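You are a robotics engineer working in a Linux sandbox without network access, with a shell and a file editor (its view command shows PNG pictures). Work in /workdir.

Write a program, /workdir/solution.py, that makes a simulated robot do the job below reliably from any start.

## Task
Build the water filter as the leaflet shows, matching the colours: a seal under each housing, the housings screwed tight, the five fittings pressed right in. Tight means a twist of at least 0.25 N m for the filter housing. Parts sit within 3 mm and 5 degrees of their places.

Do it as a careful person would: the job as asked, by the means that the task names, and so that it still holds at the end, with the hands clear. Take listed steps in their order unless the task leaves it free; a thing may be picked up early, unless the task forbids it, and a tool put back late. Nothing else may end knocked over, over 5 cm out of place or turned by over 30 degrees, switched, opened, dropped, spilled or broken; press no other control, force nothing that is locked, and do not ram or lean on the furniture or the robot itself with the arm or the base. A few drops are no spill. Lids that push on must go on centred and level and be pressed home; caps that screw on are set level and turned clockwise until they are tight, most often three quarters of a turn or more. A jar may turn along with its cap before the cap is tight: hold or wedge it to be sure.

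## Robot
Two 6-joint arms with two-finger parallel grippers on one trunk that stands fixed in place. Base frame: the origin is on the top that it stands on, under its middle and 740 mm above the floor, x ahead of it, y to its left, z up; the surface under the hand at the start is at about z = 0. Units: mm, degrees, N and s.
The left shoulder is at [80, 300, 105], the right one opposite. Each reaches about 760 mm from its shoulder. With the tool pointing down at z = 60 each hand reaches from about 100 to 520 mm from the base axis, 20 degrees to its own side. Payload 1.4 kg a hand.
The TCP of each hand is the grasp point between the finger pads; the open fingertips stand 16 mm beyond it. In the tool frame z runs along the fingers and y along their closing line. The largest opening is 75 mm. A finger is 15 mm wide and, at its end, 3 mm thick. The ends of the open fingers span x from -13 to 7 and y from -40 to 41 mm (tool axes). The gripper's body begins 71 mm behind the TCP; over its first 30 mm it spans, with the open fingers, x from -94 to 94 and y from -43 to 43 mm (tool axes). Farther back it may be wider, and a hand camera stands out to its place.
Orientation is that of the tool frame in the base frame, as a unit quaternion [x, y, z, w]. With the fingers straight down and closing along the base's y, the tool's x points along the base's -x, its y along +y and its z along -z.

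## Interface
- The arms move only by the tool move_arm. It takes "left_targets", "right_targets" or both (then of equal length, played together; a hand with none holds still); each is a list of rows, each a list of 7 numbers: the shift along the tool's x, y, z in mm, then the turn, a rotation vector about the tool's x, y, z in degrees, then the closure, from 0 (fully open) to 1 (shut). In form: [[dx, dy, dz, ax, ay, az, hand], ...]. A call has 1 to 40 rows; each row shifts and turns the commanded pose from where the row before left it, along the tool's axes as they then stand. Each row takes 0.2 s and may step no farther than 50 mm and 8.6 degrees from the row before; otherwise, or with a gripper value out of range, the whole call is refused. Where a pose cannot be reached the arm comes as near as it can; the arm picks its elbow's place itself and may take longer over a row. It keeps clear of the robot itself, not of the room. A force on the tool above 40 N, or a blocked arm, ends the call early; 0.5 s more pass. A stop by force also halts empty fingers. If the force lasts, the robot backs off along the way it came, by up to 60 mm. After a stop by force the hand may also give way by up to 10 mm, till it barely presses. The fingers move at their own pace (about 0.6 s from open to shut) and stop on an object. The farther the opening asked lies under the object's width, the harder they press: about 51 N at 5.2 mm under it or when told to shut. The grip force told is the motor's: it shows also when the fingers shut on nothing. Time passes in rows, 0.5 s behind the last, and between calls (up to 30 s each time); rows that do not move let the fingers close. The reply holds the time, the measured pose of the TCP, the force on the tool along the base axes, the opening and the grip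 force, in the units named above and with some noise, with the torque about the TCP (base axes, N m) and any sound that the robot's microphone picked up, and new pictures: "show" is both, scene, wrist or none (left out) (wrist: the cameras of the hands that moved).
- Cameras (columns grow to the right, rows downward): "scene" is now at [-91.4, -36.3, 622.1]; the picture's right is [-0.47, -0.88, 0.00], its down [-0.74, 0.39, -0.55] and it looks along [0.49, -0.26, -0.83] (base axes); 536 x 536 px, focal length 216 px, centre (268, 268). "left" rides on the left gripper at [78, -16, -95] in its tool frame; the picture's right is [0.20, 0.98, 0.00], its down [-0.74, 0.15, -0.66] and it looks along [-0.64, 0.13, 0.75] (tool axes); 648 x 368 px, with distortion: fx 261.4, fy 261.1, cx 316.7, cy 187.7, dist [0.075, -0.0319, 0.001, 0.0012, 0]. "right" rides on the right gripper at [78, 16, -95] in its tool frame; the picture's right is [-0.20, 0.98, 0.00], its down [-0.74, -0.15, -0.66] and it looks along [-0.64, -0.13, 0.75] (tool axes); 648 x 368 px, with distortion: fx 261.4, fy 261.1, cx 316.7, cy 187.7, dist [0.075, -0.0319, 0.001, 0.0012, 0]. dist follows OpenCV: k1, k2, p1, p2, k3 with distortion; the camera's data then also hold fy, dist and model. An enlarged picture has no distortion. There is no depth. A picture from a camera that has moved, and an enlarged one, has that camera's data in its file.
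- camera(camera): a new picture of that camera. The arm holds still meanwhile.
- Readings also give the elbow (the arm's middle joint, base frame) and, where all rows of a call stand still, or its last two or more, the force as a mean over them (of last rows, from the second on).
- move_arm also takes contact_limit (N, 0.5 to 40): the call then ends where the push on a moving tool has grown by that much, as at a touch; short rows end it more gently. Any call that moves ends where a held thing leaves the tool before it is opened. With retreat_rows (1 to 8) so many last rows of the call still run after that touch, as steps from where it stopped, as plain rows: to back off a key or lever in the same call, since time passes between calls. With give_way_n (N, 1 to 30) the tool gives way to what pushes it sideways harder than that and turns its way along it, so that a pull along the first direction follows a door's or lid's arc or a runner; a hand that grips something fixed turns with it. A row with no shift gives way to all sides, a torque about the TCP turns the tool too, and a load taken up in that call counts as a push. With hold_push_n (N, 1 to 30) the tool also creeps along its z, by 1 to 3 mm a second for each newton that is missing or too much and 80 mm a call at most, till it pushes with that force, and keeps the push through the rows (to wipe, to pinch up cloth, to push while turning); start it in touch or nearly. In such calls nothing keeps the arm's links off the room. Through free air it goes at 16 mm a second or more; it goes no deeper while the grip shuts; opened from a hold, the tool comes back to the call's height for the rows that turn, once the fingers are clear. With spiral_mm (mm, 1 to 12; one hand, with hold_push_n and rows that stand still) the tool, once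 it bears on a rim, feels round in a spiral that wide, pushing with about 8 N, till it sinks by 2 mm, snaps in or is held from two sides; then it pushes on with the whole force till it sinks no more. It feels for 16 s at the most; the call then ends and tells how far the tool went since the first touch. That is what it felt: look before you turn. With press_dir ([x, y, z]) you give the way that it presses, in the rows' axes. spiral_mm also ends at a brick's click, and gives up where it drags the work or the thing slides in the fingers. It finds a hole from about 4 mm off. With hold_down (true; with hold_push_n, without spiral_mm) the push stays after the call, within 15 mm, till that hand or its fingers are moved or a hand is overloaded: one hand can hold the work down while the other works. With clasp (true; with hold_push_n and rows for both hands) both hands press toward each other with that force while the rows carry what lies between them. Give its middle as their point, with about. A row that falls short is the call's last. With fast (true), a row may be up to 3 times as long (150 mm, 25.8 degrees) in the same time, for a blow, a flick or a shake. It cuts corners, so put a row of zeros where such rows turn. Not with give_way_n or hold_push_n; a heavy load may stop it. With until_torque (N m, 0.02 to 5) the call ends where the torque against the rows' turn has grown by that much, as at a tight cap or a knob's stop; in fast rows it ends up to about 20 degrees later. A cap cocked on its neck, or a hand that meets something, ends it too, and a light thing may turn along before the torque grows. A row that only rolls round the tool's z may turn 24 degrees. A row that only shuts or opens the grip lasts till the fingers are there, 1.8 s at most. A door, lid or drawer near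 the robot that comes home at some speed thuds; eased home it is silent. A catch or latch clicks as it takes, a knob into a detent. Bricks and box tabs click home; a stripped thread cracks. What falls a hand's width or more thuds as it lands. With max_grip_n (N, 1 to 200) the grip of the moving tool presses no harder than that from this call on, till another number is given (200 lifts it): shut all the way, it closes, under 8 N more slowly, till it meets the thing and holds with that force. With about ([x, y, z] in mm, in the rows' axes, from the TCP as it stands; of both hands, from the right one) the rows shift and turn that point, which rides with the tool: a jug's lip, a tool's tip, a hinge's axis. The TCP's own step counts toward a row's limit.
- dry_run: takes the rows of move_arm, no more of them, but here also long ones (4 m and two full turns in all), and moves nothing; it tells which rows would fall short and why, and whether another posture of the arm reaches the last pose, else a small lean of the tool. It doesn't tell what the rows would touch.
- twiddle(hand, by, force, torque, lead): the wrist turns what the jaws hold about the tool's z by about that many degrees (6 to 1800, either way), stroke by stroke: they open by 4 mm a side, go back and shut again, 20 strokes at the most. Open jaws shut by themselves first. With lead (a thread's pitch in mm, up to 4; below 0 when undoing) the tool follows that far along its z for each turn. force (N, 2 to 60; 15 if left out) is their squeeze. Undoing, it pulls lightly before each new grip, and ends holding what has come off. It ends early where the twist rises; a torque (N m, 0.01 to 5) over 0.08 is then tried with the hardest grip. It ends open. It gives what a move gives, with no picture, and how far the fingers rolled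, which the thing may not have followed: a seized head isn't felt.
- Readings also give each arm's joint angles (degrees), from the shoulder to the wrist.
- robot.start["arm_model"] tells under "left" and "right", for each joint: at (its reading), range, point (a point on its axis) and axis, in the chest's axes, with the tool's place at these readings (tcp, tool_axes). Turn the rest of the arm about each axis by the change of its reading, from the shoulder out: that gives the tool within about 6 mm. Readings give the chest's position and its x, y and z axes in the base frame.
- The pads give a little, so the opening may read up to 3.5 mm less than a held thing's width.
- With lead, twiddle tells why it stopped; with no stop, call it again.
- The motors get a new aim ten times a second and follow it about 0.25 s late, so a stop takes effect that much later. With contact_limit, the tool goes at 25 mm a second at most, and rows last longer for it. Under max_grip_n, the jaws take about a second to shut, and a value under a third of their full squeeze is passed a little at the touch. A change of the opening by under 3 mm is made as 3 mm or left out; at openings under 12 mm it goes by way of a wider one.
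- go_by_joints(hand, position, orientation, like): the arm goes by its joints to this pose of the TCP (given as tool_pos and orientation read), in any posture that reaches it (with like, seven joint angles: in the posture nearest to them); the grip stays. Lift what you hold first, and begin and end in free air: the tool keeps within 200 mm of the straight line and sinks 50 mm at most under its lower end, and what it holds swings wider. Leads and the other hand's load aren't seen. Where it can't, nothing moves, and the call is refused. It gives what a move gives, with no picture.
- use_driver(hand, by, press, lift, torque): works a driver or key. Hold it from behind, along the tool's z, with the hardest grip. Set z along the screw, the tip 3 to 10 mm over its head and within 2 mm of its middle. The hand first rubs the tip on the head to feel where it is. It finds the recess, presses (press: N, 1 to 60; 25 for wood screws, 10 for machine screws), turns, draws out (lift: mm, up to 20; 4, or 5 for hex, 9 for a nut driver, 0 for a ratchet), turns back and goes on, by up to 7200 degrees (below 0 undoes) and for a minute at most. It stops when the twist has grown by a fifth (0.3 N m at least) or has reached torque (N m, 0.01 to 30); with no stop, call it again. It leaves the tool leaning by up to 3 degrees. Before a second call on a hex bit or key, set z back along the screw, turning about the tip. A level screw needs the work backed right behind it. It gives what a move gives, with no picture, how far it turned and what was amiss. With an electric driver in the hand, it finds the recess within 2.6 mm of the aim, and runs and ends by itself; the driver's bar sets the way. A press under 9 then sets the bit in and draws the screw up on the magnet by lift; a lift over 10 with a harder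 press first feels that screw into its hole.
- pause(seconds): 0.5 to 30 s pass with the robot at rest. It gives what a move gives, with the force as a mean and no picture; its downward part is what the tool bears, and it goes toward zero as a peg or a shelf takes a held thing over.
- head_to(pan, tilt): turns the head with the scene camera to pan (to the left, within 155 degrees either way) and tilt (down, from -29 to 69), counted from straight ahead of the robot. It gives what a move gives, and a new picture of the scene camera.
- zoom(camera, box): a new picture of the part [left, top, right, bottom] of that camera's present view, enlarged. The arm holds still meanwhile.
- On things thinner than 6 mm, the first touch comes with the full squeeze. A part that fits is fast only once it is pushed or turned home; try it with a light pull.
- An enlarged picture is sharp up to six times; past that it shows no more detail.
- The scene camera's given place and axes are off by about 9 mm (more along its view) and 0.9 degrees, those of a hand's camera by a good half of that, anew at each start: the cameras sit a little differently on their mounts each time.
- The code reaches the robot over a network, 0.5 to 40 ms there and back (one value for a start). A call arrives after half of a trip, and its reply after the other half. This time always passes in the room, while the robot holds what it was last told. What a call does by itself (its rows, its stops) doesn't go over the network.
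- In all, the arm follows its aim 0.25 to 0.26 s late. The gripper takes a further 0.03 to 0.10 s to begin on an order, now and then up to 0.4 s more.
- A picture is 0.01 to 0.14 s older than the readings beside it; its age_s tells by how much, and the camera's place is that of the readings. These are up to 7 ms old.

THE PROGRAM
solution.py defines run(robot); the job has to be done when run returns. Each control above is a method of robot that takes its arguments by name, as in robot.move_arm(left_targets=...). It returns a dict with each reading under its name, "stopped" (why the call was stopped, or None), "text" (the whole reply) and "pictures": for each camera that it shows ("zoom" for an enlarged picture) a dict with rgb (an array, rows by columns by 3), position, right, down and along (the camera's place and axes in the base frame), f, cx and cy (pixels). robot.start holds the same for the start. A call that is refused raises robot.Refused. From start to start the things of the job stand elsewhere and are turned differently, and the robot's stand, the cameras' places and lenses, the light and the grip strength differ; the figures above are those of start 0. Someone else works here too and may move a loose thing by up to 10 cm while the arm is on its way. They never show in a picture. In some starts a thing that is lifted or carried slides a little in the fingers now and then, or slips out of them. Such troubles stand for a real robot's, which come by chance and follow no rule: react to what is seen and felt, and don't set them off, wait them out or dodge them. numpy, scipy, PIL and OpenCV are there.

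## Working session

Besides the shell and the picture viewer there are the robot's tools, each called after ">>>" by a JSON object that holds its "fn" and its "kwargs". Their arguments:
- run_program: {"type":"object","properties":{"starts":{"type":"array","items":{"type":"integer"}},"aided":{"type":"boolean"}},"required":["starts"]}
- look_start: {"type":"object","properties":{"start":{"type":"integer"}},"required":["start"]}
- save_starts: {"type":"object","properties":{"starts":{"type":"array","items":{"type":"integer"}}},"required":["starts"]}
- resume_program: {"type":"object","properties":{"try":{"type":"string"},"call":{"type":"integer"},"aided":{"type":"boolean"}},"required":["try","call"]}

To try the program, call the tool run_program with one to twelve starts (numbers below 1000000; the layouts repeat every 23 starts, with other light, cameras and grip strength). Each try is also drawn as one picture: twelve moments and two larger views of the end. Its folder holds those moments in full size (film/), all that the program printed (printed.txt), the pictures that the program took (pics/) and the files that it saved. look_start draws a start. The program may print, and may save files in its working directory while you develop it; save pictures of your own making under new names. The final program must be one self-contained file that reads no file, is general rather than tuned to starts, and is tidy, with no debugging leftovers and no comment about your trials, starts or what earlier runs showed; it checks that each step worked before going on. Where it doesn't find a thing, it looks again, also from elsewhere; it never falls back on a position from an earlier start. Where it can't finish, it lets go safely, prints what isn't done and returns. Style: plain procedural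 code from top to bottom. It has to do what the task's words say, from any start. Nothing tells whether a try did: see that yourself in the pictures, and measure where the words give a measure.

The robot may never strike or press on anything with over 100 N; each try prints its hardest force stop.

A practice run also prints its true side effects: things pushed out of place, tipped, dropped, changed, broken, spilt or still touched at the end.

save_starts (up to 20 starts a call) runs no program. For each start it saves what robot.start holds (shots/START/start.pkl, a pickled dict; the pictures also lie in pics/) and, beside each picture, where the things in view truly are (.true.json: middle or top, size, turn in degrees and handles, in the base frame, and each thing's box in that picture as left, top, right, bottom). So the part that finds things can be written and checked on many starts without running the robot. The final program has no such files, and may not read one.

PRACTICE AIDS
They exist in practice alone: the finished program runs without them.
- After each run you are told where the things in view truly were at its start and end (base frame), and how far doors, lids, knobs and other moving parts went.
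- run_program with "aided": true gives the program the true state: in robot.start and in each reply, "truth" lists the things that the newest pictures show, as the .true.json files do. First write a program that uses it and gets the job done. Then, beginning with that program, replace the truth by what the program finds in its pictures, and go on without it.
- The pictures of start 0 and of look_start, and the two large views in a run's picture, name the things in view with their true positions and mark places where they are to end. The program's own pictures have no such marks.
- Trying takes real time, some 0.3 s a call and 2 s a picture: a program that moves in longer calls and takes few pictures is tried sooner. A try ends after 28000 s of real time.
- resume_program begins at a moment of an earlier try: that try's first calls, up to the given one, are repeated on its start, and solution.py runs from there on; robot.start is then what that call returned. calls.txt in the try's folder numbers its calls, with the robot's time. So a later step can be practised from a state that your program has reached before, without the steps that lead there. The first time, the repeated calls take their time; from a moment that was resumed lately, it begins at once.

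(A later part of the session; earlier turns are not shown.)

```bash
cd /workdir; cat src/f_*.py src/i_*.py
```

```text
# ---------------------------------------------------------------- moving the soft arms

FRICTION = np.radians([.3, .6, .5, .65, .45, .4])  # how far each joint stays behind its aim
STIFFNESS = np.array([80, 80, 80, 10, 10, 10.])  # N m for each radian
# How the true joints differ from their readings: offset, bending under load and play; then the camera's own error.
MODEL = np.r_[np.zeros(6), np.radians([0, .06, .08, .45, .7, .7, -.1, -.05, 0, 0, -.04, -.04]), np.zeros(6)]
MODEL_SPREAD = np.r_[np.radians([2] * 6 + [.01, .08, .1, .3, .3, .4] + [.08] * 6), 3, 3, 3, np.radians([.4] * 3)]


def pose_of(reply, hand):
    T = shift(*reply[hand + '_tool_pos'])
    T[:3, :3] = Rotation.from_quat(reply[hand + '_orientation']).as_matrix()
    return T


def misreading(hand, q, way, model):
    return model[..., :6] + model[..., 6:12] * gravity_load(hand, q) + model[..., 12:18] * way


def spring(hand, q, point):
    """How far each joint's aim has to lie beyond q for each newton of downward push at a point."""
    return -jacobian(hand, q, point)[..., 2] / STIFFNESS


def take_readings(reply):
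    for hand, arm in now.arms.items():
        if hand + '_tool_pos' in reply:
            read = inverse(hand, pose_of(reply, hand))[0]
            arm.went = np.where(abs(read - arm.read) > .2 * DEG, arm.way, arm.went)
            arm.read, arm.q = read, read + misreading(hand, read, arm.went, arm.model)
            arm.tool, arm.opening = forward(hand, arm.q), reply[hand + '_opening']
            arm.force, arm.torque = np.array(reply[hand + '_ft_force']), np.array(reply[hand + '_wrist_torque'])


def order(name, **args):
    reply = getattr(now.robot, name)(**args)
    now.log.append((name, args, {k: v for k, v in reply.items() if k != 'pictures'}))  #dbg
    take_readings(reply)
    return reply


def wake(robot):
    vars(now).update(robot=robot, arms={}, things=[], hints=[], fields=[], wall=-900, stale=False)
    now.log, now.notes = [], []  #dbg
    for hand in SIDE:
        T = pose_of(robot.start, hand)
        pictures = robot.start['pictures']
        raw = pictures[hand] if hand in pictures else robot.camera(camera=hand)['pictures'][hand]
        q, eye = inverse(hand, T)[0], inv(T) @ camera_pose(raw)
        now.arms[hand] = SimpleNamespace(read=q, aim=q, sag=np.zeros(6), way=np.zeros(6), went=np.zeros(6), closure=0.,
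                                         model=MODEL, told_eye=eye, eye=eye, held=None, in_hand=None, lost=False)
    take_readings(robot.start)


def rows_for(hand, aims, pace):
    """Rows that take the commanded pose through the aims, about pace mm at a time, starting and ending gently."""
    fine = [now.arms[hand].aim]
    for aim in aims:
        fine += list(between(fine[-1], aim, pace))
    fine = np.array(fine)
    steps = np.unique(np.r_[np.arange(len(fine)), np.array([.35, len(fine) - 1.35])[:2 * (pace > 15)]])
    poses = forward(hand, np.stack([np.interp(steps, np.arange(len(fine)), joint) for joint in fine.T], -1))
    rows = []
    for a, b in zip(poses, poses[1:]):
        step = untwist(inv(a) @ b)
        count = int(max(size(step[:3]) / 48, size(step[3:]) / (8.3 * DEG))) + 1
        for k in range(count):
            rows.append([*step[:3] @ twist(step * k / count)[:3, :3] / count, *step[3:] / DEG / count])
    return rows


def send(hand, rows, **options):
    """Plays rows and gives the reply. After a stop the commanded poses are no longer known and are taken from the readings."""
    closure = now.arms[hand].closure
    for k in range(0, len(rows), 40):
        reply = order('move_arm', **{hand + '_targets': [[*map(float, row), closure] for row in rows[k:k + 40]]}, **options)
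        if reply['stopped'] or 'out of reach' in reply['text']:
            print('STOP', len(now.log), reply['text'][-400:-150] if not reply['stopped'] else '', now.arms[hand].force, (now.arms[hand].aim - now.arms[hand].read) / DEG)  #dbg
            for arm in now.arms.values():
                arm.aim, arm.lost = arm.read, True
            require(False, f"the {hand} arm was {(reply['stopped'] or 'out of reach').split(';')[0]}")
    return reply


def resync(hand):
    """Gives the arm, in free air, a commanded pose that is known exactly."""
    arm = now.arms[hand]
    T = forward(hand, arm.read)
    try:
        order('go_by_joints', hand=hand, position=T[:3, 3].tolist(), orientation=Rotation.from_matrix(T[:3, :3]).as_quat().tolist())
    except now.robot.Refused:
        return
    arm.aim, arm.sag, arm.lost = inverse(hand, T)[0], np.zeros(6), False


def drive(hand, postures, pace=40, press=0, still=1, **options):
    """Takes the true arm through the postures, with its sag and friction allowed for, pushing down with press newtons."""
    arm, aims = now.arms[hand], []
    point = (0, 0, 12) if arm.held is None else arm.in_hand[:3, 3]
    for before, q, force in zip([arm.q, *postures], postures, np.broadcast_to(press, len(postures))):
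        arm.way = np.where(abs(q - before) > .12 * DEG, np.sign(q - before), arm.way)
        push = force * spring(hand, q, apply(forward(hand, q), point))
        aim = q - misreading(hand, q, arm.way, arm.model) + arm.sag + FRICTION * arm.way + push
        aims.append(np.clip(aim, LOW - DEG, HIGH + DEG))
    rows = rows_for(hand, aims, pace) + [[0] * 6] * still
    arm.aim = aims[-1]
    return send(hand, rows, **options)


def short_of(hand, goal):
    return size(now.arms[hand].tool[:3, 3] - goal[:3, 3])


def learn_sag(hand, q, gain):
    """Adds what the arm is short of q to its allowance for sag; False where it is held up by something."""
    arm = now.arms[hand]
    free = short_of(hand, forward(hand, q)) < 9 and size(arm.force) < 9
    if free:
        arm.sag = np.clip(arm.sag + gain * (q - arm.q), -1.2 * DEG, 1.2 * DEG)
    return free


def pinpoint(hand, goal, onward, point, tolerance):
    """Brings a point of the tool closely to its place, with each joint last moving as it will on the way onward."""
    arm = now.arms[hand]
    q, further = inverse(hand, np.array([goal, onward]))[0]
    way = np.where(abs(further - q) > .15 * DEG, np.sign(further - q), np.where(arm.way, arm.way, 1))
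    run_up = q - way * np.radians([.8, .8, .8, 1.2, 1.2, 1.2]) - (further - q) * 6 / size(onward[:3, 3] - goal[:3, 3])
    for _ in range(4):
        drive(hand, [run_up, (run_up + q) / 2, q], 9, still=2)
        miss = size((apply(arm.tool, point) - apply(goal, point)) * [1, 1, .4])
        if not learn_sag(hand, q, .7) or miss < tolerance:
            break


def line(hand, goal):
    """The postures along a straight move of the tool."""
    start = now.arms[hand].tool
    move = untwist(inv(start) @ goal)
    count = int(max(size(move[:3]), size(move[3:]) * 200) / 6) + 1
    q, room = inverse(hand, start @ twist(np.linspace(0, 1, count + 1)[1:, None] * move))
    require(room.min() > -4 * DEG, 'a place is out of reach')
    return q


def carried(hand):
    """The balls of the hand as it is now, with points on what it holds."""
    arm = now.arms[hand]
    balls = hand_balls(hand, max(arm.opening, 75 * (1 - arm.closure)))
    if arm.held is None:
        return balls
    points = apply(arm.in_hand, SHAPES[arm.held.kind]['dots'])
    return np.r_[balls, np.c_[points, np.ones(len(points))]]


def grip(hand, opening, force=200):
    now.arms[hand].closure = float(np.clip(1 - opening / 75, 0, 1))
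    send(hand, [[0] * 6], max_grip_n=force)


def withdraw(hand):
    """Goes gently back and up till the hand is in free air."""
    arm = now.arms[hand]
    path = way_out(hand, arm.q, carried(hand), obstacles(hand))
    if len(path) > 1:
        drive(hand, path[1:], 12)
    if arm.lost:
        resync(hand)


def travel(hand, goal, opening=None):
    """Goes to a posture round all obstacles, with the other arm parked; the fingers change their opening once they are clear."""
    arm = now.arms[hand]
    if goal is not PARK:
        park(other_hand(hand))
    reopen = opening is not None and abs(opening - 75 * (1 - arm.closure)) > 2
    if arm.lost or reopen:
        withdraw(hand)
    if reopen:
        grip(hand, opening)
    arm.sag = arm.sag / 2
    path = route(hand, arm.q, goal, carried(hand), obstacles(hand))
    require(path is not None, 'there is no clear way')
    drive(hand, path)
    arm.lost = short_of(hand, forward(hand, goal)) > 14
    print('  travel', len(now.log), f'{short_of(hand, forward(hand, goal)):.1f}', arm.force) if short_of(hand, forward(hand, goal)) > 7 else 0  #dbg
    require(not arm.lost, f'the {hand} hand did not get to its place')


def park(hand):
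    if size(now.arms[hand].q - PARK) > .15:
        travel(hand, PARK)


def look(hand):
    """A picture from the hand's camera, with the fingers entered as hiding what lies behind them."""
    arm = now.arms[hand]
    raw = order('camera', camera=hand)['pictures'][hand]
    p = picture(raw)
    p['pose'] = arm.tool @ arm.eye
    faces = apply(inv(arm.eye), hand_faces(arm.opening))
    p['screens'].append(screen(p, faces))
    for uv in pixel(p, faces[faces[..., 2].min(1) > 5]):
        cv2.fillConvexPoly(p['known'], np.round(uv).astype(np.int32), 1)
    p['known'] &= p['label'] == COLOURS.index('black')
    now.notes.append(('look', hand, len(now.log), p['pose'], arm.eye, arm.opening, arm.held and arm.held.kind, arm.in_hand, dict(raw, rgb=0)))  #dbg
    return p


# ---------------------------------------------------------------- choosing how to hold a thing

SPINS = turn(2, np.arange(24) * 15 * DEG)
LIFT = 25
RELAY_COST = 4
TIGHTEST = np.array([-3, -2, -9])  # the least gaps that are considered at all


def own_gap(kind, tools, opening):
    balls = hand_balls('right', opening)
    centres = balls[:, :3] @ np.swapaxes(tools[..., :3, :3], -1, -2) + tools[..., None, :3, 3]
    return np.min([(distance(solid, centres) - balls[:, 3]).min(-1) for solid in SHAPES[kind]['solids']], 0)


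def ways_off(kind, G, width, opening, cost):
    """A grip with each way in which the hand can come off the thing: straight back, or sideways if that is shorter."""
    found, steps = [], np.arange(20, 105, 5)[:, None]
    for way in ((0, 0, -1), (-.94, 0, -.34), (.94, 0, -.34)):
        clear = own_gap(kind, G @ shift(*(steps * way).T), width / 2) > 3
        far = steps[clear.argmax() if clear.any() else -1] + 8
        if not found or far < size(found[0].back) - 10 and own_gap(kind, G @ shift(*far * way / 2), opening) > 3:
            found.append(SimpleNamespace(tool=G, width=width, opening=opening, cost=cost + .5 * bool(found), back=far * way, odd=False))
        if size(found[0].back) < 55:
            break
    return found


def all_grasps(kind, grips):
    return np.array([grasp for G, width, opening, cost in grips if kind == 'seal' or own_gap(kind, G, min(opening + 3, 75)) > 3.5
                     for grasp in ways_off(kind, G, width, opening, cost)])


GRASPS = {kind: all_grasps(kind, m['grips']) for kind, m in SHAPES.items() if m['grips']}


def hands():
    return [hand for hand, arm in now.arms.items() if arm.usable]


def rate(hand, tools, backs, balls, rise, solids):
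    """What it costs to have the tool at these poses, to rise from there and to back off; inf where it cannot."""
    cost = np.full(len(tools), np.inf)
    ok = np.nonzero((tools[:, 2, :3] @ balls[:, :3].T + tools[:, 2, 3:] - balls[:, 3]).min(1) > .5)[0]
    if len(ok):
        ok = ok[inverse(hand, tools[ok])[1] > 3 * DEG]
    if not len(ok):
        return cost
    tools, backs = tools[ok], backs[ok]
    poses = [tools] + [tools @ shift(*backs.T * part) for part in (1, .5) if backs.any()]
    q, room = inverse(hand, np.stack(poses + [raised(tools, rise / part) for part in (1, 2) if rise > 50 * (part - 1)]))
    room, gap = room.min(0), np.full((len(ok), 3), 99.)
    for postures in q:
        left = (room > 3 * DEG) & (gap > TIGHTEST).all(1)
        if left.any():
            gap[left] = np.minimum(gap[left], clearance(hand, postures[left], balls, solids))
    view = np.arcsin(tools[:, 2, :3] @ unit(now.arms[hand].eye[:3, 3]))
    short = np.c_[(9 - gap[:, 0]) / 4, (1 - gap[:, 0]) * 1.5, (18 - gap[:, 1]) / 5, 4 - gap[:, 1],
                  (14 * DEG - room) / (8 * DEG), (36 * DEG - view) / (20 * DEG)]
    cost[ok] = np.where((room > 3 * DEG) & (gap > TIGHTEST).all(1), (np.maximum(short, 0) ** 2).sum(1), np.inf)
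    return cost


def rate_holds(hand, thing, poses, grasps, rise, spare=99):
    """The cost of holding a thing at each of the poses by each of the grasps (the last axis)."""
    cost, solids = np.full(poses.shape[:-2] + (len(grasps),), np.inf), obstacles(hand, [thing])
    openings = np.array([min(grasp.width + spare, grasp.opening) for grasp in grasps])
    for opening in np.unique(openings):
        some, balls = np.nonzero(openings == opening)[0], hand_balls(hand, opening)
        tools = poses[..., None, :, :] @ np.array([grasps[k].tool for k in some])
        backs = np.resize([grasps[k].back for k in some], tools.shape[:-2] + (3,))
        balls = balls[balls[:, 2] < -8] if thing.kind == 'seal' else balls
        cost[..., some] = rate(hand, tools.reshape(-1, 4, 4), backs.reshape(-1, 3), balls, rise, solids).reshape(tools.shape[:-2])
    return cost


def spun(kind, poses):
    """The poses, each turned about the thing's axis in all the ways that make no difference."""
    return poses[..., None, :, :] @ (SPINS if SHAPES[kind]['round'] else SPINS[:1])


def rate_picks(hand, thing, poses, grasps):
    return rate_holds(hand, thing, spun(thing.kind, poses), grasps, LIFT) + [grasp.cost for grasp in grasps]


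def rate_pushes(hand, poses, grasps):
    """The cost of pushing hard on a thing at each of the poses by each of the grasps; over 20 where the arm would refuse."""
    q = inverse(hand, poses[..., None, :, :] @ np.array([grasp.tool for grasp in grasps]))[0]
    beyond = 36 * spring(hand, q, poses[..., None, :3, 3])
    centres, radii = body_balls(hand, q + beyond, hand_balls(hand, 30)[-len(PALM):])
    gap = np.min([np.delete(distance(solid, centres) - radii, len(PALM) + np.arange(3), -1).min(-1) for solid in BODY], 0)
    refused = (gap < 8) | (inverse(hand, forward(hand, q + beyond))[1] < 0)
    return (size(beyond[..., 3:]) / (14 * DEG)) ** 2 + 20 * refused


def rate_seats(hand, thing, seat, grasps):
    """The cost of each spin (rows) and grasp at the seat; a thing that is not round has to be turned right afterwards."""
    m, poses = SHAPES[thing.kind], raised(now.base @ seat.pose, seat.short) @ SPINS
    cost = rate_holds(hand, thing, poses, grasps, seat.rise - seat.short, 9)
    if thing.kind in SOCKETS:
        cost += np.minimum(rate_pushes(hand, poses, grasps) / 2, 3)
    if not m['round']:
        top = m['dots'][m['dots'][:, 2] > 24]
        gap = gaps(np.swapaxes(poses[:, :3, :3] @ top.T, 1, 2) + poses[:, None, :3, 3], np.ones(len(top)), obstacles(hand, [thing]))
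        angle = abs(untwist(SPINS)[:, 5])
        cost += np.where(gap.min(1) > 6, 2.5 * (angle > 0) + angle, np.inf)[:, None]
    return cost


def cheapest(cost, count):
    order = np.argsort(cost)[:count]
    return order[np.isfinite(cost[order])]


def odd_grasps(hand, thing):
    """Grasps at any angle that get a fitting out of a narrow place, found by trying and improving."""
    m, solids = SHAPES[thing.kind], obstacles(hand, [thing])
    low, high = np.array([[-np.pi, -40 * DEG, -50 * DEG, -5, 2, 7], [np.pi, 40 * DEG, 50 * DEG, 3, 12, 16]])
    tries = RNG.uniform(low, high, (4000, 6))
    for spread in (.08, .04, .02, 0):
        yaw, roll, pitch, along, depth, spare = tries.T
        tools = shift(*apply(thing.pose, m['anchor'])) @ turn(2, yaw) @ turn(0, roll) @ turn(1, np.pi + pitch) @ shift(along, 0, -depth)
        local = inv(tools) @ thing.pose
        x, y, z = np.moveaxis(local[:, :3, :3] @ m['fine'].T + local[:, :3, 3:], 1, 0)
        inside = (x < 11) & (x > -12 - .8 * np.maximum(16 - z, 0)) & (z < 19)
        left, right = np.where(inside, y, 99).min(1) - .5, np.where(inside, y, -99).max(1) + .5
        tools, openings = tools @ shift(0, (left + right) / 2, 0), np.ceil((right - left + spare) / 3) * 3
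        own = 4 + (np.maximum(15 - openings + right - left, 0) / 4) ** 2 + (depth / 7) ** 4 / 2 + (along / 3) ** 2 + (right - left) / 20
        cost = np.full(len(tries), np.inf)
        for opening in np.unique(openings[openings > 0]):
            some = openings == opening
            cost[some] = rate(hand, tools[some], np.resize([0, 0, -40], (some.sum(), 3)), hand_balls(hand, opening), LIFT, solids)
        best = cheapest(cost + own, 10)
        if not len(best):
            return []
        tries = np.r_[tries[best], np.clip(tries[best].repeat(45, 0) + RNG.normal(0, spread, (45 * len(best), 6)) * (high - low), low - [9, 0, 0, 0, 0, 0], high + [9, 0, 0, 0, 0, 0])]
    return [SimpleNamespace(tool=inv(thing.pose) @ tools[k], width=right[k] - left[k], opening=openings[k], cost=own[k],
                            back=np.array([0, 0, -40]), odd=True) for k in best[:4]]


def free_places(thing, count):
    """Poses in which a thing can lie on the table with room all round."""
    m = SHAPES[thing.kind]
    rests = np.array(m['rests'][:{'housing': 3, 'elbow': 2, 'spout': 2}.get(thing.kind, 1 + (thing.kind in NECKS))])
    poses = turn(2, RNG.uniform(0, 2 * np.pi, 12 * count)) @ rests[RNG.integers(len(rests), size=12 * count)]
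    poses[:, :2, 3] += RNG.uniform((110, -560), (560, 240), (12 * count, 2)) - poses[:, :2, :3] @ m['centre']
    dots = np.swapaxes(poses[:, :3, :3] @ m['dots'].T, 1, 2) + poses[:, None, :3, 3]
    return poses[gaps(dots, np.full(len(m['dots']), 6.), obstacles('right', [thing])).min(1) > ROOMY - 1][:count]


def plan_relay(thing, seat, options, enough):
    """Of options (hand, grasps, their costs): the best way to lay a thing down where it can be taken to its seat."""
    grasps, best = GRASPS[thing.kind], None
    seats = {hand: rate_seats(hand, thing, seat, grasps).min(0) for hand in hands()}
    for batch in range(10):
        places = free_places(thing, 60)
        there = [rate_holds(hand, thing, spun(thing.kind, raised(places, 2)), held, LIFT, 9) + cost for hand, held, cost in options]
        ok = cheapest(np.min([cost.min((1, 2)) for cost in there], 0), 40)
        onward = np.full(len(ok), 40.) + abs(places[ok, 1, 3] - now.base[1, 3]) / 50
        for hand, at_seat in seats.items():
            some = cheapest(at_seat + [grasp.cost for grasp in grasps] + 2 * RNG.random(len(grasps)), 20)
            if len(some) and len(ok):
                cost = rate_picks(hand, thing, places[ok], grasps[some]) + at_seat[some]
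                onward = np.minimum(onward, cost.min((1, 2)))
        for (hand, held, _), cost in zip(options, there):
            total = cost[ok] + onward[:, None, None] + RELAY_COST
            if total.min(initial=np.inf) < (best.cost if best else np.inf):
                k, spin, g = np.unravel_index(total.argmin(), total.shape)
                best = SimpleNamespace(cost=total.min(), thing=thing, hand=hand, grasp=held[g], place=spun(thing.kind, places[ok[k]])[spin])
        if best and best.cost < enough + min(cost.min() for cost in seats.values()) + batch / 2:
            break
    return best


def plan_fetch(things, seat):
    """The best thing, hand and grasp for a seat, going there at once or by way of a place on the table."""
    grasps, plans, options = GRASPS[things[0].kind], [], {}
    seats = {hand: rate_seats(hand, things[0], seat, grasps).min(0) for hand in hands()}
    for k, thing in enumerate(things):
        picks = {hand: rate_picks(hand, thing, thing.pose, grasps).min(0) + thing.trouble[hand] for hand in hands()}
        cramped = thing.kind in SOCKETS and thing.kind != 'spout' and min(cost.min() for cost in picks.values()) > 9
        for hand, cost in picks.items():
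            plans += [SimpleNamespace(cost=(cost + seats[hand])[g], thing=thing, hand=hand, grasp=grasps[g], place=None)
                      for g in cheapest(cost + seats[hand], 1)]
            some = np.r_[grasps[cheapest(cost + RNG.random(len(cost)), 14)], odd_grasps(hand, thing) if cramped else []]
            if len(some):
                options.setdefault(k, []).append((hand, some, rate_picks(hand, thing, thing.pose, some).min(0) + thing.trouble[hand]))
    for k, choice in options.items():
        least = min(cost.min() for _, _, cost in choice) + RELAY_COST + 2
        if all(plan.cost > least + min(cost.min() for cost in seats.values()) for plan in plans):
            plans += filter(None, [plan_relay(things[k], seat, choice, least)])
    return min(plans, key=lambda plan: plan.cost, default=None)
```

```bash
cd /workdir; cat src/j_*.py src/k_*.py
```

```text
# ---------------------------------------------------------------- finding things again

def sight_held(hand, p):
    """Finds the held thing in its hand's picture, where it may have slid, and tells whether it is still there."""
    arm = now.arms[hand]
    kind, view = arm.held.kind, inv(arm.eye)
    m, small = SHAPES[kind], kind in SOCKETS and kind != 'spout'
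    spread = (3, 3, 2, 8, 8, 8) if kind == 'seal' else (2, 1, 2, 1.5, 1.5, 2) if small else (3, 1, 3, 2, 6, 2)
    prior = belief(arm.in_hand, m['centre'], spread, m['round'])
    fits = [track(m, view @ arm.in_hand, p, [6, 4, 2.5, 1.5, 1][small:], prior)]
    if fits[0][1] < (.36 if small else .55):
        for slide in RNG.normal(0, [5, 0, 5, 0, 12 * DEG, 0], (12, 6)):
            T, score, _ = track(m, view @ twist(slide) @ arm.in_hand, p, [5, 3, 2, 1], prior)
            fits.append((T, score - (.2 if small else .08)))
    T, score = max(fits, key=lambda fit: fit[1])[:2]
    print('  held', len(now.log), f'{score:.2f}', untwist(arm.eye @ T @ inv(arm.in_hand))[:3], f'{angle_between((arm.eye @ T)[:3, 2], arm.in_hand[:3, 2]) / DEG:.1f}', arm.opening)  #dbg
    now.notes.append(('fit', len(now.log), kind, T, score))  #dbg
    if arm.opening > 3 and score > .28:
        arm.in_hand = arm.eye @ T
    return arm.opening > 3


def move_base(T):
    for thing in now.things:
        if thing.seat:
            thing.pose = T @ inv(now.base) @ thing.pose
    now.base = T


def forget(thing, spot):
    now.things = [it for it in now.things if it is not thing]
    now.hints.append((thing.kind, spot, 110))
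    now.stale = True


def review(p, but=None):
    """Notices tall loose things that are no longer where they were."""
    for thing in things_of('housing', *NECKS):
        if thing is not but and not thing.seat and thing.pose is not None:
            shown, share = agreement(p, thing.kind, thing.pose)
            print('  review', len(now.log), thing.kind, middle(thing), f'{shown:.2f} {share:.2f}') if shown > .6 and share < .45 else 0  #dbg
            if shown > .6 and share < .2:
                forget(thing, middle(thing))


def observe(hand, but=None):
    """A hand picture with all that is known entered in it, but for one thing; 'base' is the base's pose as it shows it."""
    arm, p = now.arms[hand], look(hand)
    if arm.held:
        p['held'] = sight_held(hand, p)
        account_for(p, arm.held.kind, arm.tool @ arm.in_hand)
    for thing in now.things:
        if thing is not but and thing.pose is not None:
            account_for(p, thing.kind, thing.pose)
    T, score, info = sight_base(p, 1)
    p['base'], p['base seen'] = p['pose'] @ T if score > .35 else now.base, score > .35
    moved = untwist(inv(now.base) @ p['base'])
    if score > .5 and (size(moved[:2]) > 4 or abs(moved[5]) > 1.5 * DEG) and size(p['base'][:3, 3] - p['pose'][:3, 3]) < 330:
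        print('  BASE MOVED', len(now.log), f'{score:.2f}', moved * [1, 1, 1, 57, 57, 57])  #dbg
        move_base(levelled(p['base']))
    account_for(p, 'base', p['base'])
    p['base score'] = score  #dbg
    review(p, but)
    return p


def resight(p, thing):
    """Finds a loose thing again in a picture, where it was or near there; tells whether it did."""
    def merit(score, T):
        return score + .3 * (agreement(p, kind, T)[1] - .5) * (kind != 'spout')

    kind = thing.kind
    score, T = settle(kind, thing.pose, p, [10, 6, 4, 2.5, 1.5, 1], (20, 20, 1.5, 2, 2, 90))
    score = merit(score, T)
    for fits in candidates(kind, p, middle(thing), 130):
        for other, S in fits:
            apart = size(apply(S, SHAPES[kind]['centre']) - middle(thing))
            if other > .25 and (apart < 40 or score < .4) and merit(other, S) - .05 > score and plausible(kind, S, thing):
                score, T = merit(other, S) - .05, S
        if score > SURE + .1:
            break
    print('  seen', len(now.log), kind, f'{score:.2f} {agreement(p, kind, T)[1]:.2f}', apply(T, SHAPES[kind]['centre']), apply(T, SHAPES[kind]['centre']) - middle(thing), T[:3, 2])  #dbg
    now.notes.append(('fit', len(now.log), kind, inv(p['pose']) @ T, score))  #dbg
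    if score > .4:
        thing.pose = T
    else:
        forget(thing, middle(thing))
    return score > .4


def overview(p):
    """Enters the robot and all that is known into a scene picture."""
    p['pose'] = now.scene['pose']
    mask_robot(p)
    account_for(p, 'base', now.base)
    for thing in now.things:
        account_for(p, thing.kind, thing.pose)
    return p


def rescan():
    """Parks the arms and goes over the table again with the scene camera."""
    for hand in SIDE:
        park(hand)
    find_things(overview(mosaic()), now.base[:3, 3], 520)
    now.stale = False


def in_sight(camera, spots, tops):
    """How well a hand's camera at this pose shows each of the spots, given the heights of what stands on the table."""
    x, y, z = apply(inv(camera), spots).T
    shown = (abs(x) < z) & (y > -.6 * z) & (y < .25 * z)
    for height in (20, 28, 45, 70, 100, 135):
        point = spots + (camera[:3, 3] - spots) * (height - spots[:, 2:]) / (camera[2, 3] - spots[:, 2:])
        i, j = np.clip((point - CELLS[0, 0])[:, :2] / CELL + .5, 0, np.array(tops.shape) - 1).astype(int).T
        shown &= tops[i, j] < height
    return shown * np.clip((480 - size(spots - camera[:3, 3])) / 240, 0, 1)


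def search(views):
    """Looks for the missing things with the hands' cameras, where they are likeliest to be."""
    tops, solids = np.zeros(CELLS.shape[:2]), obstacles('right')
    for height in (4, 20, 28, 45, 70, 100, 135):
        tops[np.min([distance(solid, CELLS + [0, 0, height]) for solid in solids], 0) < 0] = height
    x, y = CELLS[..., 0], CELLS[..., 1]
    spaced = (x % 20 == 0) & (y % 20 == 0) & (x > 20) & (y > now.wall) & (y < 300) & (now.fields[0][2] > 0) & (tops < 40)
    spots = CELLS[spaced] + (tops[spaced, None] + 8) * UP
    usual, left = (.06 + now.unseen[spaced] + (now.fields[1][2][spaced] < 9)) * (tops[spaced] == 0) + .02, np.ones(len(spots))
    for _ in range(views):
        if not missing():
            break
        hope = left * (usual + sum(np.exp(-(size(spots - spot) / radius) ** 2) * 3000 / radius ** 1.7
                                   for kind, spot, radius in now.hints if kind in missing()))
        options = [(hand, q, in_sight(forward(hand, q) @ now.arms[hand].eye, spots, tops))
                   for spot in RNG.choice(spots, 5, p=hope / hope.sum()) for hand in hands()
                   for q in viewpoints(hand, spot, 170, 340, 55 * DEG, 45)[:25]]
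        if options:
            hand, q, shown = max(options, key=lambda option: option[2] @ hope)
            left *= 1 - .85 * shown
            print('  search', len(now.log), hand, missing(), (shown * hope) @ spots / (shown @ hope), f'{shown @ hope:.0f} of {hope.sum():.0f}')  #dbg
            if attempt(travel, hand, q):
                find_things(observe(hand), forward(hand, q)[:3, 3], 420)
    now.hints = [hint for hint in now.hints if hint[0] in missing()]
    map_room(now.scene)


# ---------------------------------------------------------------- picking things up and laying them down

GRIP_FORCE = {'seal': 14, 'yellow': 30, 'black': 30, 'orange': 30, 'housing': 40}


def reach(plan):
    """Brings the open hand in front of the thing and looks at it from there; gives the tool's pose for the grip, if that still suits."""
    hand, thing, grasp = plan.hand, plan.thing, plan.grasp
    cost = rate_picks(hand, thing, thing.pose, [grasp])[:, 0]
    tool = spun(thing.kind, thing.pose)[cost.argmin()] @ grasp.tool
    travel(hand, inverse(hand, tool @ shift(*grasp.back))[0], grasp.opening)
    if not resight(observe(hand, thing), thing) or now.stale:
        return None
    tools = spun(thing.kind, thing.pose) @ grasp.tool
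    change = untwist(inv(tool) @ tools)
    again = rate_picks(hand, thing, thing.pose, [grasp])[:, 0]
    again[(size(change[:, :3]) > 12) | (size(change[:, 3:]) > 20 * DEG)] = np.inf
    return tools[again.argmin()] if again.min() < 1.3 * cost.min() + 4 else None


def pick(plan, tool):
    """Grips the thing, lifts it and checks that it came along."""
    hand, thing, grasp = plan.hand, plan.thing, plan.grasp
    arm = now.arms[hand]
    thing.trouble[hand] += 2
    pinpoint(hand, tool @ shift(*grasp.back * .8), tool, (0, 0, 0), 1.5)
    drive(hand, line(hand, tool), 8, still=2)
    if short_of(hand, tool) > 2.8 and learn_sag(hand, inverse(hand, tool)[0], .6):
        drive(hand, line(hand, tool), 8, still=2)
    print('  at', len(now.log), (inv(tool) @ arm.tool)[:3, 3], arm.force)  #dbg
    if short_of(hand, tool) > 7:
        print(f'Something is in the way to the {thing.kind}')
    else:
        if thing.kind == 'seal':
            drive(hand, line(hand, raised(tool, -2.5)), 5, press=3.5, still=2)
        grip(hand, 0, GRIP_FORCE.get(thing.kind, 55))
    print('  grip', len(now.log), arm.opening, grasp.width, (inv(tool) @ arm.tool)[:3, 3], arm.force)  #dbg
    if abs(arm.opening - grasp.width) > 7 or arm.opening < 3:
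        grip(hand, grasp.opening)
        drive(hand, line(hand, tool @ shift(*grasp.back)), 12)
        require(False, f'the fingers missed the {thing.kind}')
    in_hand = twist(untwist(inv(arm.tool) @ tool) * [1, 0, 1, 0, 1, 0]) @ inv(grasp.tool)
    arm.held, arm.in_hand, arm.grasp, arm.source, arm.width, thing.pose = thing, in_hand, grasp, thing.pose, arm.opening, None
    drive(hand, line(hand, raised(tool, LIFT)), 10)
    p = observe(hand)
    if not p['held']:
        arm.held, thing.pose = None, arm.source
        resight(observe(hand, thing), thing)
        require(False, f'the {thing.kind} did not come along')
    thing.trouble[hand] -= 2


def check_hold(hand, p):
    """Notices a thing that has left the fingers."""
    arm = now.arms[hand]
    thing = arm.held
    if not p['held']:
        forget(thing, arm.tool[:3, 3] * [1, 1, 0])
        arm.held = None
        require(False, f'the {thing.kind} has slipped out')


def present_grasp(hand):
    arm = now.arms[hand]
    return SimpleNamespace(**dict(vars(arm.grasp), tool=inv(arm.in_hand), width=max(arm.opening, 4.7)))


def let_go(hand):
    """Opens the fingers and backs off."""
    arm = now.arms[hand]
    thing = arm.held
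    thing.pose, arm.held = arm.tool @ arm.in_hand, None
    grip(hand, min(max(arm.opening + 11, 16), 75))
    drive(hand, line(hand, arm.tool @ shift(*arm.grasp.back)), 10)
    return thing


def lay_down(hand, seat):
    """Lays the held thing where it can be gripped anew for its seat, or else where it came from."""
    arm = now.arms[hand]
    plan = plan_relay(arm.held, seat, [(hand, [present_grasp(hand)], np.zeros(1))], RELAY_COST + 2)
    place = plan.place if plan else arm.source
    print('  LAY', len(now.log), plan and f'{plan.cost:.1f}', place[:3, 3], place[:3, 2])  #dbg
    travel(hand, inverse(hand, raised(place, LIFT) @ inv(arm.in_hand))[0])
    check_hold(hand, observe(hand))
    drive(hand, line(hand, raised(place, -2) @ inv(arm.in_hand)), 7, still=2)
    thing = let_go(hand)
    thing.pose = place
    resight(observe(hand, thing), thing)


def fetch(kind, seat):
    """Picks up a loose thing of this kind, the one that is easiest to bring to the seat; gives the plan for it."""
    for _ in range(6):
        review(overview(picture(order('camera', camera='scene')['pictures']['scene'])))
        if now.stale:
            rescan()
            search(3)
        if all(thing.seat for thing in things_of(kind)):
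            search(12)
        loose = [thing for thing in things_of(kind) if not thing.seat]
        require(loose, f'no {kind} is to be found')
        plan = plan_fetch(loose, seat)
        require(plan, f'the {kind} cannot be reached')
        print('PLAN', len(now.log), kind, f'{plan.cost:.1f}', plan.hand, middle(plan.thing), 'relay' * (plan.place is not None), 'odd' * plan.grasp.odd, inv(plan.grasp.tool)[:3, 2], inv(plan.grasp.tool)[:3, 3], plan.grasp.back)  #dbg
        tool = reach(plan)
        if tool is not None:
            pick(plan, tool)
            return plan
    require(False, f'the {kind} does not keep still')
```

```bash
cd /workdir; cat src/l_*.py src/z_*.py; cat dev/W.py dev/t10.py
```

```text
# ---------------------------------------------------------------- mounting things on the base

TIGHT = .34  # N m of twist beyond that of free turning
MISSES = np.mgrid[-4:4.1:.25, -4:4.1:.25, :1].reshape(3, -1).T  # where an opening may be, from where it appears to be
TURNING = dict(GRASPS, housing=np.array([
    SimpleNamespace(tool=G, width=width, opening=opening, cost=cost, back=np.zeros(3)) for height in (97, 88, 76)
    for G, width, opening, cost in across(56, (height,), (0,), spare=14, leans=range(-60, 61, 15), cost=(97 - height) / 20)]))


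def seat_for(kind, colour):
    """A thing's place on the base, with heights counted from there.

    turned counts a housing's steps of ten degrees.
    It is brought in at rise, meets the rim unless it is centred to within play, is in once it is below inside,
    and is lowered to short with the given push.
    """
    if kind in SOCKETS:
        pose, heights, push = SOCKETS[kind][0] @ shift(0, 0, SOCKET_TOP - 15), (24, 15, 12, 1.5, 1.1), 9
    else:
        pose = NECKS[colour] @ shift(0, 0, DECK)
        heights, push = {'seal': ((28, 15, 18, 13, 1.6), 0), 'housing': ((104, 15, 13.2, 10, 1.6), 4)}.get(kind, ((32, 23, 12, 0, 2.4), 2))
    return SimpleNamespace(kind=kind, colour=colour, pose=pose, push=push, thing=None, entered=False, snapped=False, turned=0,
                           **dict(zip(('rise', 'rim', 'inside', 'short', 'play'), heights)))


def offset_from(hand, seat):
    """Looks at the held thing over its seat; gives the seat's place and the thing's offset from it."""
    arm, p = now.arms[hand], observe(hand)
    require(p['held'], f'the {seat.kind} has slipped out')
    require(p['base seen'], 'the base is not to be seen')
    place = (p['base'] @ seat.pose)[:3, 3]
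    print('  off', len(now.log), f"base {p['base score']:.2f}", place - (now.base @ seat.pose)[:3, 3], (arm.tool @ arm.in_hand)[:3, 3] - place, (arm.tool @ arm.in_hand)[:2, 2] / DEG, arm.force)  #dbg
    return place, (arm.tool @ arm.in_hand)[:3, 3] - place


def push_home(hand, seat, tool):
    """Pushes the fitting that the hand holds harder and harder, till it snaps in."""
    q = inverse(hand, tool)[0]
    for push in (16, 21, 25, 29, 32, 35):
        seat.snapped = seat.snapped or 'snap' in drive(hand, [q], 5, press=push, still=2)['text']
        print('  push', len(now.log), push, seat.snapped, (inv(tool) @ now.arms[hand].tool)[:3, 3], now.arms[hand].force)  #dbg
        if seat.snapped:
            break
    drive(hand, [q], 12, press=1)


def insert(hand, seat, spin):
    """Lowers the held thing into its seat, trying other spots as long as it meets the rim."""
    arm, fitting = now.arms[hand], seat.kind in SOCKETS
    odds, aim = np.exp(-(size(MISSES) / 2.2) ** 2), np.zeros(3)
    catches = np.exp(-(size(MISSES[:, None] - MISSES) / seat.play) ** 4)

    def tool_at(height):
        facing = arm.tool @ arm.in_hand if SHAPES[seat.kind]['round'] else now.base @ seat.pose @ spin
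        return shift(*place + aim + height * UP) @ turn(2, np.arctan2(facing[1, 0], facing[0, 0])) @ inv(arm.in_hand)

    planned = arm.in_hand
    place, off = offset_from(hand, seat)
    require(size(apply(arm.in_hand @ inv(planned), [(0, 0, 0), (0, 0, -60)]) - [(0, 0, 0), (0, 0, -60)]).max() < 9,
            f'the {seat.kind} has slid in the fingers')
    if seat.kind == 'housing':
        pinpoint(hand, tool_at(seat.rise), tool_at(seat.rise - 12), arm.in_hand[:3, 3], 2)
        drive(hand, line(hand, tool_at(78)), 8, still=2)
        require(short_of(hand, tool_at(78)) < 10, 'the housing has caught on the cartridge')
    for _ in range(12 if fitting else 4):
        drive(hand, line(hand, tool_at(seat.rim + 8)), 10, still=2)
        place, off = offset_from(hand, seat)
        pinpoint(hand, tool_at(seat.rim + 4), tool_at(seat.rim - 6), arm.in_hand[:3, 3], seat.play * .6)
        path = line(hand, tool_at(seat.short - 1))
        seat.snapped = 'snap' in drive(hand, [*path, path[-1]], 5, press=[0] * len(path) + [seat.push], still=2)['text']
        place, off = offset_from(hand, seat)
        if seat.snapped or off[2] < seat.inside and (seat.kind != 'seal' or size(off[:2]) < 2):
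            seat.entered = True
            break
        ray = place + off - (arm.tool @ arm.eye)[:3, 3]
        odds *= 1 - .8 * np.exp(-(size(MISSES - off * [1, 1, 0]) / seat.play) ** 4)
        odds *= np.exp(-(size(MISSES + ray * [1, 1, 0] * np.clip(seat.rim - off[2], -2, 2) / ray[2]) / 4) ** 2)
        aim = MISSES[(catches @ odds).argmax()]
        print('  MISS', len(now.log), 'next', aim)  #dbg
    require(seat.entered or not fitting, f'the {seat.kind} does not go in')
    if fitting and rate_pushes(hand, arm.tool @ arm.in_hand, [present_grasp(hand)])[0] < 6:
        push_home(hand, seat, tool_at(0))
    elif seat.push:
        drive(hand, line(hand, tool_at(off[2] + 1))[-1:], 12)


def measure(hand, thing, seat):
    """A thing's pose from its seat, as the hand's camera shows it from here or else from nearby; None if it is not there."""
    arm, play = now.arms[hand], .3 if seat.kind in SOCKETS else 1
    facing = levelled(inv(now.base) @ thing.pose)[:3, :3]
    for view in range(3):
        if view:
            choice = viewpoints(hand, middle(thing), 130 + SHAPES[thing.kind]['reach'], 260, 55 * DEG, 25)
            if not len(choice) or not attempt(travel, hand, choice[abs(size((choice - arm.q) * SWEEP) - 160).argmin()]):
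                continue
        p = observe(hand, thing)
        T = p['base'] @ seat.pose
        T[:3, :3] = T[:3, :3] @ facing
        score, S = max((settle(thing.kind, raised(T, height), p, [4, 2.5, 1.5, 1], (play, play, 4, 1.5, 1.5, 20))
                        for height in (0, 6, 12)), key=lambda fit: fit[0])
        found = inv(p['base'] @ seat.pose) @ S
        now.notes.append(('fit', len(now.log), thing.kind, inv(p['pose']) @ S, score))  #dbg
        print('  measured', len(now.log), f"{score:.2f} base {p['base score']:.2f}", untwist(found) * [1, 1, 1, 57, 57, 57])  #dbg
        if score > .4:
            thing.pose = now.base @ seat.pose @ shift(0, 0, found[2, 3]) @ turn(2, untwist(levelled(found))[5])
            return found
    return None


def holder():
    return next((hand for hand, arm in now.arms.items() if arm.held), None)


def mount(seat):
    """Brings a thing to its seat, by way of the table where it has to be gripped anew, and checks how it sits."""
    for _ in range(5):
        plan = None if holder() else fetch(seat.kind, seat)
        hand = holder()
        arm = now.arms[hand]
        cost = rate_seats(hand, arm.held, seat, [present_grasp(hand)])[:, 0]
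        if cost.min() < (60 if plan is None or plan.place is None else 2):
            break
        lay_down(hand, seat)
    require(arm.held, f'the {seat.kind} cannot be brought to its place')
    spin = SPINS[cost.argmin()]
    print('SEAT', len(now.log), seat.kind, f'{cost.min():.1f}', cost.argmin() * 15)  #dbg
    checkpoint('held ' + seat.kind)  #dbg
    travel(hand, inverse(hand, raised(now.base @ seat.pose @ spin, seat.rise + 4) @ inv(arm.in_hand))[0])
    seat.entered = False
    if not attempt(insert, hand, seat, spin) and not seat.entered and observe(hand)['held']:
        arm.held.trouble[hand] += 1.5
        drive(hand, line(hand, raised(arm.tool, max(5, seat.rise + seat.pose[2, 3] - (arm.tool @ arm.in_hand)[2, 3]))), 10)
        require(False, f'the {seat.kind} has to be brought in anew')
    thing = let_go(hand)
    found = measure(hand, thing, seat)
    if not seat.snapped and (found is None or found[2, 3] > (13.3 if seat.kind == 'housing' else 11 if seat.kind in SOCKETS else 3)):
        resight(observe(hand, thing), thing)
        require(False, f'the {seat.kind} does not sit right')
    thing.seat, seat.thing = seat, thing


def plan_stroke(thing, angles):
    """The hand and grasp that can best turn a seated thing, and through which of the angles."""
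    grasps, best = TURNING[thing.kind], (np.inf,)
    for hand in hands():
        cost = rate_holds(hand, thing, thing.pose @ turn(2, angles), grasps, 0)
        for first in range(36 if thing.kind == 'housing' else 1):
            total = (np.maximum.accumulate(cost[first:])[1:] / 2 + [grasp.cost for grasp in grasps] + thing.trouble[hand]
                     + 2.5 * angles[-1] / (angles[first + 1:, None] - angles[first]))
            last, g = np.unravel_index(total.argmin(), total.shape)
            best = min(best, (total.min(), hand, grasps[g], angles[first:first + last + 2]), key=lambda plan: plan[0])
    require(len(best) > 1, f'the {thing.kind} cannot be turned')
    print('STROKE', len(now.log), f'{best[0]:.1f}', best[1], inv(best[2].tool)[:3, 2], inv(best[2].tool)[:3, 3], best[3][[0, -1]] / DEG)  #dbg
    return best[1:]


def close_in(hand, thing, grasp, angles):
    """Brings the open fingers round a seated thing; gives the postures that turn it through the angles."""
    tools = thing.pose @ turn(2, angles) @ grasp.tool
    path = np.array(way_out(hand, inverse(hand, tools[0])[0], hand_balls(hand, grasp.opening), obstacles(hand)))
    was = now.base @ thing.seat.pose
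    travel(hand, path[-1], grasp.opening)
    drive(hand, path[-1:], 8)
    correction = shift(*(observe(hand)['base'] @ thing.seat.pose - was)[:3, 3])
    require(size(correction[:3, 3]) < 9, 'the base has moved')
    drive(hand, inverse(hand, correction @ forward(hand, path[::-1]))[0], 9, still=2)
    return inverse(hand, correction @ tools)[0]


def tighten(seat):
    """Screws a housing down, stroke by stroke, till the twist rises, and checks that it has come down."""
    thing = seat.thing
    hand, grasp, angles = plan_stroke(thing, -10 * DEG * np.arange(61))
    arm, stroke = now.arms[hand], close_in(hand, thing, grasp, angles)
    felt, squeeze, limit, at = [.06] * 3, 26, seat.turned + 200, 0
    while felt[-1] < np.median(felt) + TIGHT and seat.turned < limit:
        if at == 0:
            grip(hand, 0, squeeze)
            require(abs(arm.opening - grasp.width) < 6, 'the fingers missed the housing')
        some = stroke[at + 1:at + (4 if seat.turned < 75 else 2)]
        drive(hand, some, 15, press=squeeze / 6, max_grip_n=squeeze)
        at, seat.turned = at + len(some), seat.turned + len(some)
        felt.append(arm.torque[2])
        print('  turn', len(now.log), seat.turned, (inv(forward(hand, some[-1])) @ arm.tool)[:3, 3], arm.force, (arm.torque * 100).round(), arm.opening)  #dbg
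        if felt[-1] > np.median(felt) + TIGHT / 2:
            squeeze = min(squeeze + 10, 56)
        if at == len(stroke) - 1 and felt[-1] < np.median(felt) + TIGHT:
            drive(hand, some[-1:], 15, still=0)
            grip(hand, grasp.opening)
            drive(hand, stroke[::-1], 28, still=2)
            at = 0
    drive(hand, stroke[at:at + 1], 15, still=0)
    grip(hand, grasp.opening)
    withdraw(hand)
    found = measure(hand, thing, seat)
    require(seat.turned < limit and (found is None or found[2, 3] < 8), 'the housing is not tight')


def press(seat):
    """Grips a fitting anew that has not snapped into its socket yet, and pushes it home."""
    thing, options = seat.thing, []
    poses, grasps = spun(thing.kind, thing.pose), GRASPS[thing.kind]
    for hand in hands():
        cost = rate_holds(hand, thing, poses, grasps, 0) + rate_pushes(hand, poses, grasps) + [grasp.cost for grasp in grasps]
        options.append((cost.min() + thing.trouble[hand], hand, *np.unravel_index(cost.argmin(), cost.shape)))
    cost, hand, spin, g = min(options)
    print('PRESS', len(now.log), f'{cost:.1f}', hand, inv(grasps[g].tool)[:3, 2], inv(grasps[g].tool)[:3, 3])  #dbg
    require(cost < np.inf, f'the {thing.kind} cannot be pressed')
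    thing.trouble[hand] += 1.5
    q = close_in(hand, thing, grasps[g], np.array([spin * 15 * DEG]))[0]
    grip(hand, 0, 55)
    push_home(hand, seat, raised(forward(hand, q), (now.base @ seat.pose - thing.pose)[2, 3]))
    grip(hand, grasps[g].opening)
    withdraw(hand)
    found = measure(hand, thing, seat)
    require(seat.snapped or found is not None and found[2, 3] < 1, f'the {thing.kind} is not pressed home')


def align(seat):
    """Turns a fitting in its socket till it points as the leaflet shows."""
    thing = seat.thing
    for _ in range(7):
        angle = -untwist(inv(now.base @ seat.pose) @ thing.pose)[5]
        if abs(angle) < 2.2 * DEG:
            return
        hand, grasp, angles = plan_stroke(thing, np.linspace(0, angle, 2 + int(abs(angle) / (10 * DEG))))
        stroke = close_in(hand, thing, grasp, angles)
        grip(hand, 0, 40)
        drive(hand, stroke, 8, press=1, still=2)
        thing.pose = thing.pose @ turn(2, angles[-1])
        grip(hand, grasp.opening)
        withdraw(hand)
        require(measure(hand, thing, seat) is not None, f'the {thing.kind} is not to be seen')
    require(False, f'the {thing.kind} does not point the right way')


# ---------------------------------------------------------------- the job

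def recover():
    """Gets both hands clear after a setback and finds out whether they still hold anything."""
    for hand, arm in now.arms.items():
        if size(arm.q - PARK) > .15:
            if arm.held:
                attempt(check_hold, hand, observe(hand))
            elif arm.closure == 1:
                attempt(grip, hand, min(arm.opening + 12, 75))
            attempt(withdraw, hand)


def persist(step, seat, tries):
    for _ in range(tries):
        if attempt(step, seat):
            return
        recover()
    require(False, f'giving up on the {seat.kind}')


def plan_job():
    """The seats in the leaflet's order; of the necks, the one farthest from the arms comes first."""
    necks = sorted(NECKS, key=lambda colour: -min(size((now.base @ NECKS[colour])[:2, 3] - (60, y)) for y in (-300, 300)))
    now.seats = ([seat_for(kind or colour, colour) for kind in ('seal', None, 'housing') for colour in necks]
                 + [seat_for(kind, SOCKETS[kind][1]) for kind in ('bung', 'gauge', 'elbow', 'spout', 'knob')])


def build():
    while now.seats:
        seat = now.seats[0]
        if not seat.thing:
            persist(mount, seat, 8)
            checkpoint('mounted ' + seat.kind)  #dbg
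        if seat.kind == 'housing':
            persist(tighten, seat, 3)
        if seat.kind in SOCKETS and not seat.snapped:
            persist(press, seat, 3)
        if not SHAPES[seat.kind]['round']:
            persist(align, seat, 3)
        now.seats.pop(0)
        checkpoint('done ' + seat.kind)  #dbg


def prepare():
    survey()
    calibrate()
    search(8)
    plan_job()
    checkpoint('prepared')  #dbg


def run(robot):
    wake(robot)
    if attempt(prepare):
        attempt(build)
        for seat in now.seats:
            print(f'Not done: the {seat.kind} at the {seat.colour} seat')
    else:
        print('Not done: nothing has been built')
    if holder():
        attempt(lay_down, holder(), now.seats[0])
    for hand in SIDE:
        attempt(park, hand)
exec(open('/workdir/dev/M.py').read());exec(open('/workdir/dev/fake.py').read());cv2.setNumThreads(1)
WORLDS={int(d.split('start')[-1]):w for k in (0,1) for d,w,tr,D in pickle.load(open(f'/tmp/world{k}.pkl','rb'))}
TRUTHS={int(d.split('start')[-1]):tr for k in (0,1) for d,w,tr,D in pickle.load(open(f'/tmp/world{k}.pkl','rb'))}
def world(s,built=True):
    fake_world(WORLDS[s])
    R=[t for t in now.things if t.kind=='rack'][0];R.pose=levelled(R.pose)
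    if R.pose[0,0]<0: R.pose=R.pose@turn(2,np.pi)
    now.things.append(SimpleNamespace(kind='spout',pose=R.pose@shift(-83.5,-29.7,8.5)@turn(2,-90*DEG)@turn(0,3*DEG),seat=None))
    now.things=[t for t in now.things if t.kind!='board' or size(t.pose[:2,3]-R.pose[:2,3])>60]
    tall=now.fields[0][2]==0;tall[CELLS[:,0,0]>740]=0;n,gr,st,_=cv2.connectedComponentsWithStats(tall.astype(np.uint8));new=CELLS[...,0]>740
    for k in range(1,n):
        i,j=np.nonzero(gr==k);front=j[i<i.min()+12];new[i.min():,front.min():front.max()+1]=1
    now.fields[0]=(450,.6,cv2.distanceTransform(1-new.astype(np.uint8),cv2.DIST_L2,5)*CELL);now.wall-=3
    for t in now.things: t.trouble=dict(left=0,right=0)
    if built:
        now.things=[t for t in now.things if t.kind not in ('seal','housing',*NECKS)]
        for c in NECKS: now.things.append(SimpleNamespace(kind='housing',pose=now.base@NECKS[c]@shift(0,0,35),seat=True))
# planning statistics on truth layouts
exec(open('dev/M.py').read());exec(open('dev/fake.py').read());cv2.setNumThreads(1)
def seat_for(kind, colour=None):
    if kind in SOCKETS: return SimpleNamespace(pose=SOCKETS[kind][0] @ shift(0, 0, SOCKET_TOP - 15), rise=24, short=1.5)
    rise, short = {'seal': (28, 10), 'housing': (104, 10)}.get(kind, (32, 0))
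    return SimpleNamespace(pose=NECKS[colour] @ shift(0, 0, DECK), rise=rise, short=short)
print({k:len(v) for k,v in GRASPS.items()})
def lean(g): return '%d/w%d/o%d'%(np.degrees(np.arctan2(g.tool[2,0],-g.tool[2,2])),g.width,g.opening)
for d,w,tr,D in pickle.load(open(f'/tmp/world{sys.argv[1]}.pkl','rb')):
    fake_world(w);out=d[-8:]+': ';t0=time.time()
    R=[t for t in now.things if t.kind=='rack'][0];R.pose=levelled(R.pose)
    if R.pose[0,0]<0: R.pose=R.pose@turn(2,np.pi)
    now.things.append(SimpleNamespace(kind='spout',pose=R.pose@shift(-83.5,-29.7,8.5)@turn(2,-90*DEG)@turn(0,3*DEG),seat=None))
    now.things=[t for t in now.things if t.kind!='board' or size(t.pose[:2,3]-R.pose[:2,3])>60]
    tall=now.fields[0][2]==0;tall[CELLS[:,0,0]>740]=0;n,gr,st,_=cv2.connectedComponentsWithStats(tall.astype(np.uint8));new=CELLS[...,0]>740
    for k in range(1,n):
        i,j=np.nonzero(gr==k);front=j[i<i.min()+12];new[i.min():,front.min():front.max()+1]=1
    now.fields[0]=(450,.6,cv2.distanceTransform(1-new.astype(np.uint8),cv2.DIST_L2,5)*CELL);now.wall-=3
    for t in now.things: t.trouble=dict(left=0,right=0)
    far=sorted(NECKS,key=lambda c:-min(size((now.base@NECKS[c])[:2,3]-(60,y)) for y in(-300,300)))
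    for kind,col in [('seal',c) for c in far]+[(c,c) for c in far]+[('housing',c) for c in far]+[(k,None) for k in('bung','gauge','elbow','spout','knob')]:
        ts=[t for t in now.things if t.kind==kind and not t.seat];seat=seat_for(kind,col)
        if not ts:
            out+=f'{kind[:3]}:missing ';now.things.append(SimpleNamespace(kind=kind,pose=now.base@seat.pose,seat=seat));continue
        pl=plan_fetch(ts,seat)
        if pl and pl.cost<3 and kind not in SOCKETS: t=pl.thing
        elif pl is None:
            t=ts[0];out+=f'{kind[:3]}:NONE(pick %.0f seat %.0f) '%(min(rate_picks(h,t,t.pose,GRASPS[kind]).min() for h in SIDE),min(rate_seats(h,t,seat,GRASPS[kind]).min() for h in SIDE))
        else: t=pl.thing;out+=f'{kind[:3]}:{pl.cost:.0f}{pl.hand[0]}{"*" if pl.place is not None else ""}{"o"*pl.grasp.odd}'+(f'({lean(pl.grasp)} p{rate_picks(pl.hand,t,t.pose,[pl.grasp]).min():.0f}) ' if pl.cost>14 else ' ')
        t.pose,t.seat=now.base@seat.pose,seat
    print(out,'%.0fs'%(time.time()-t0),flush=True)
```

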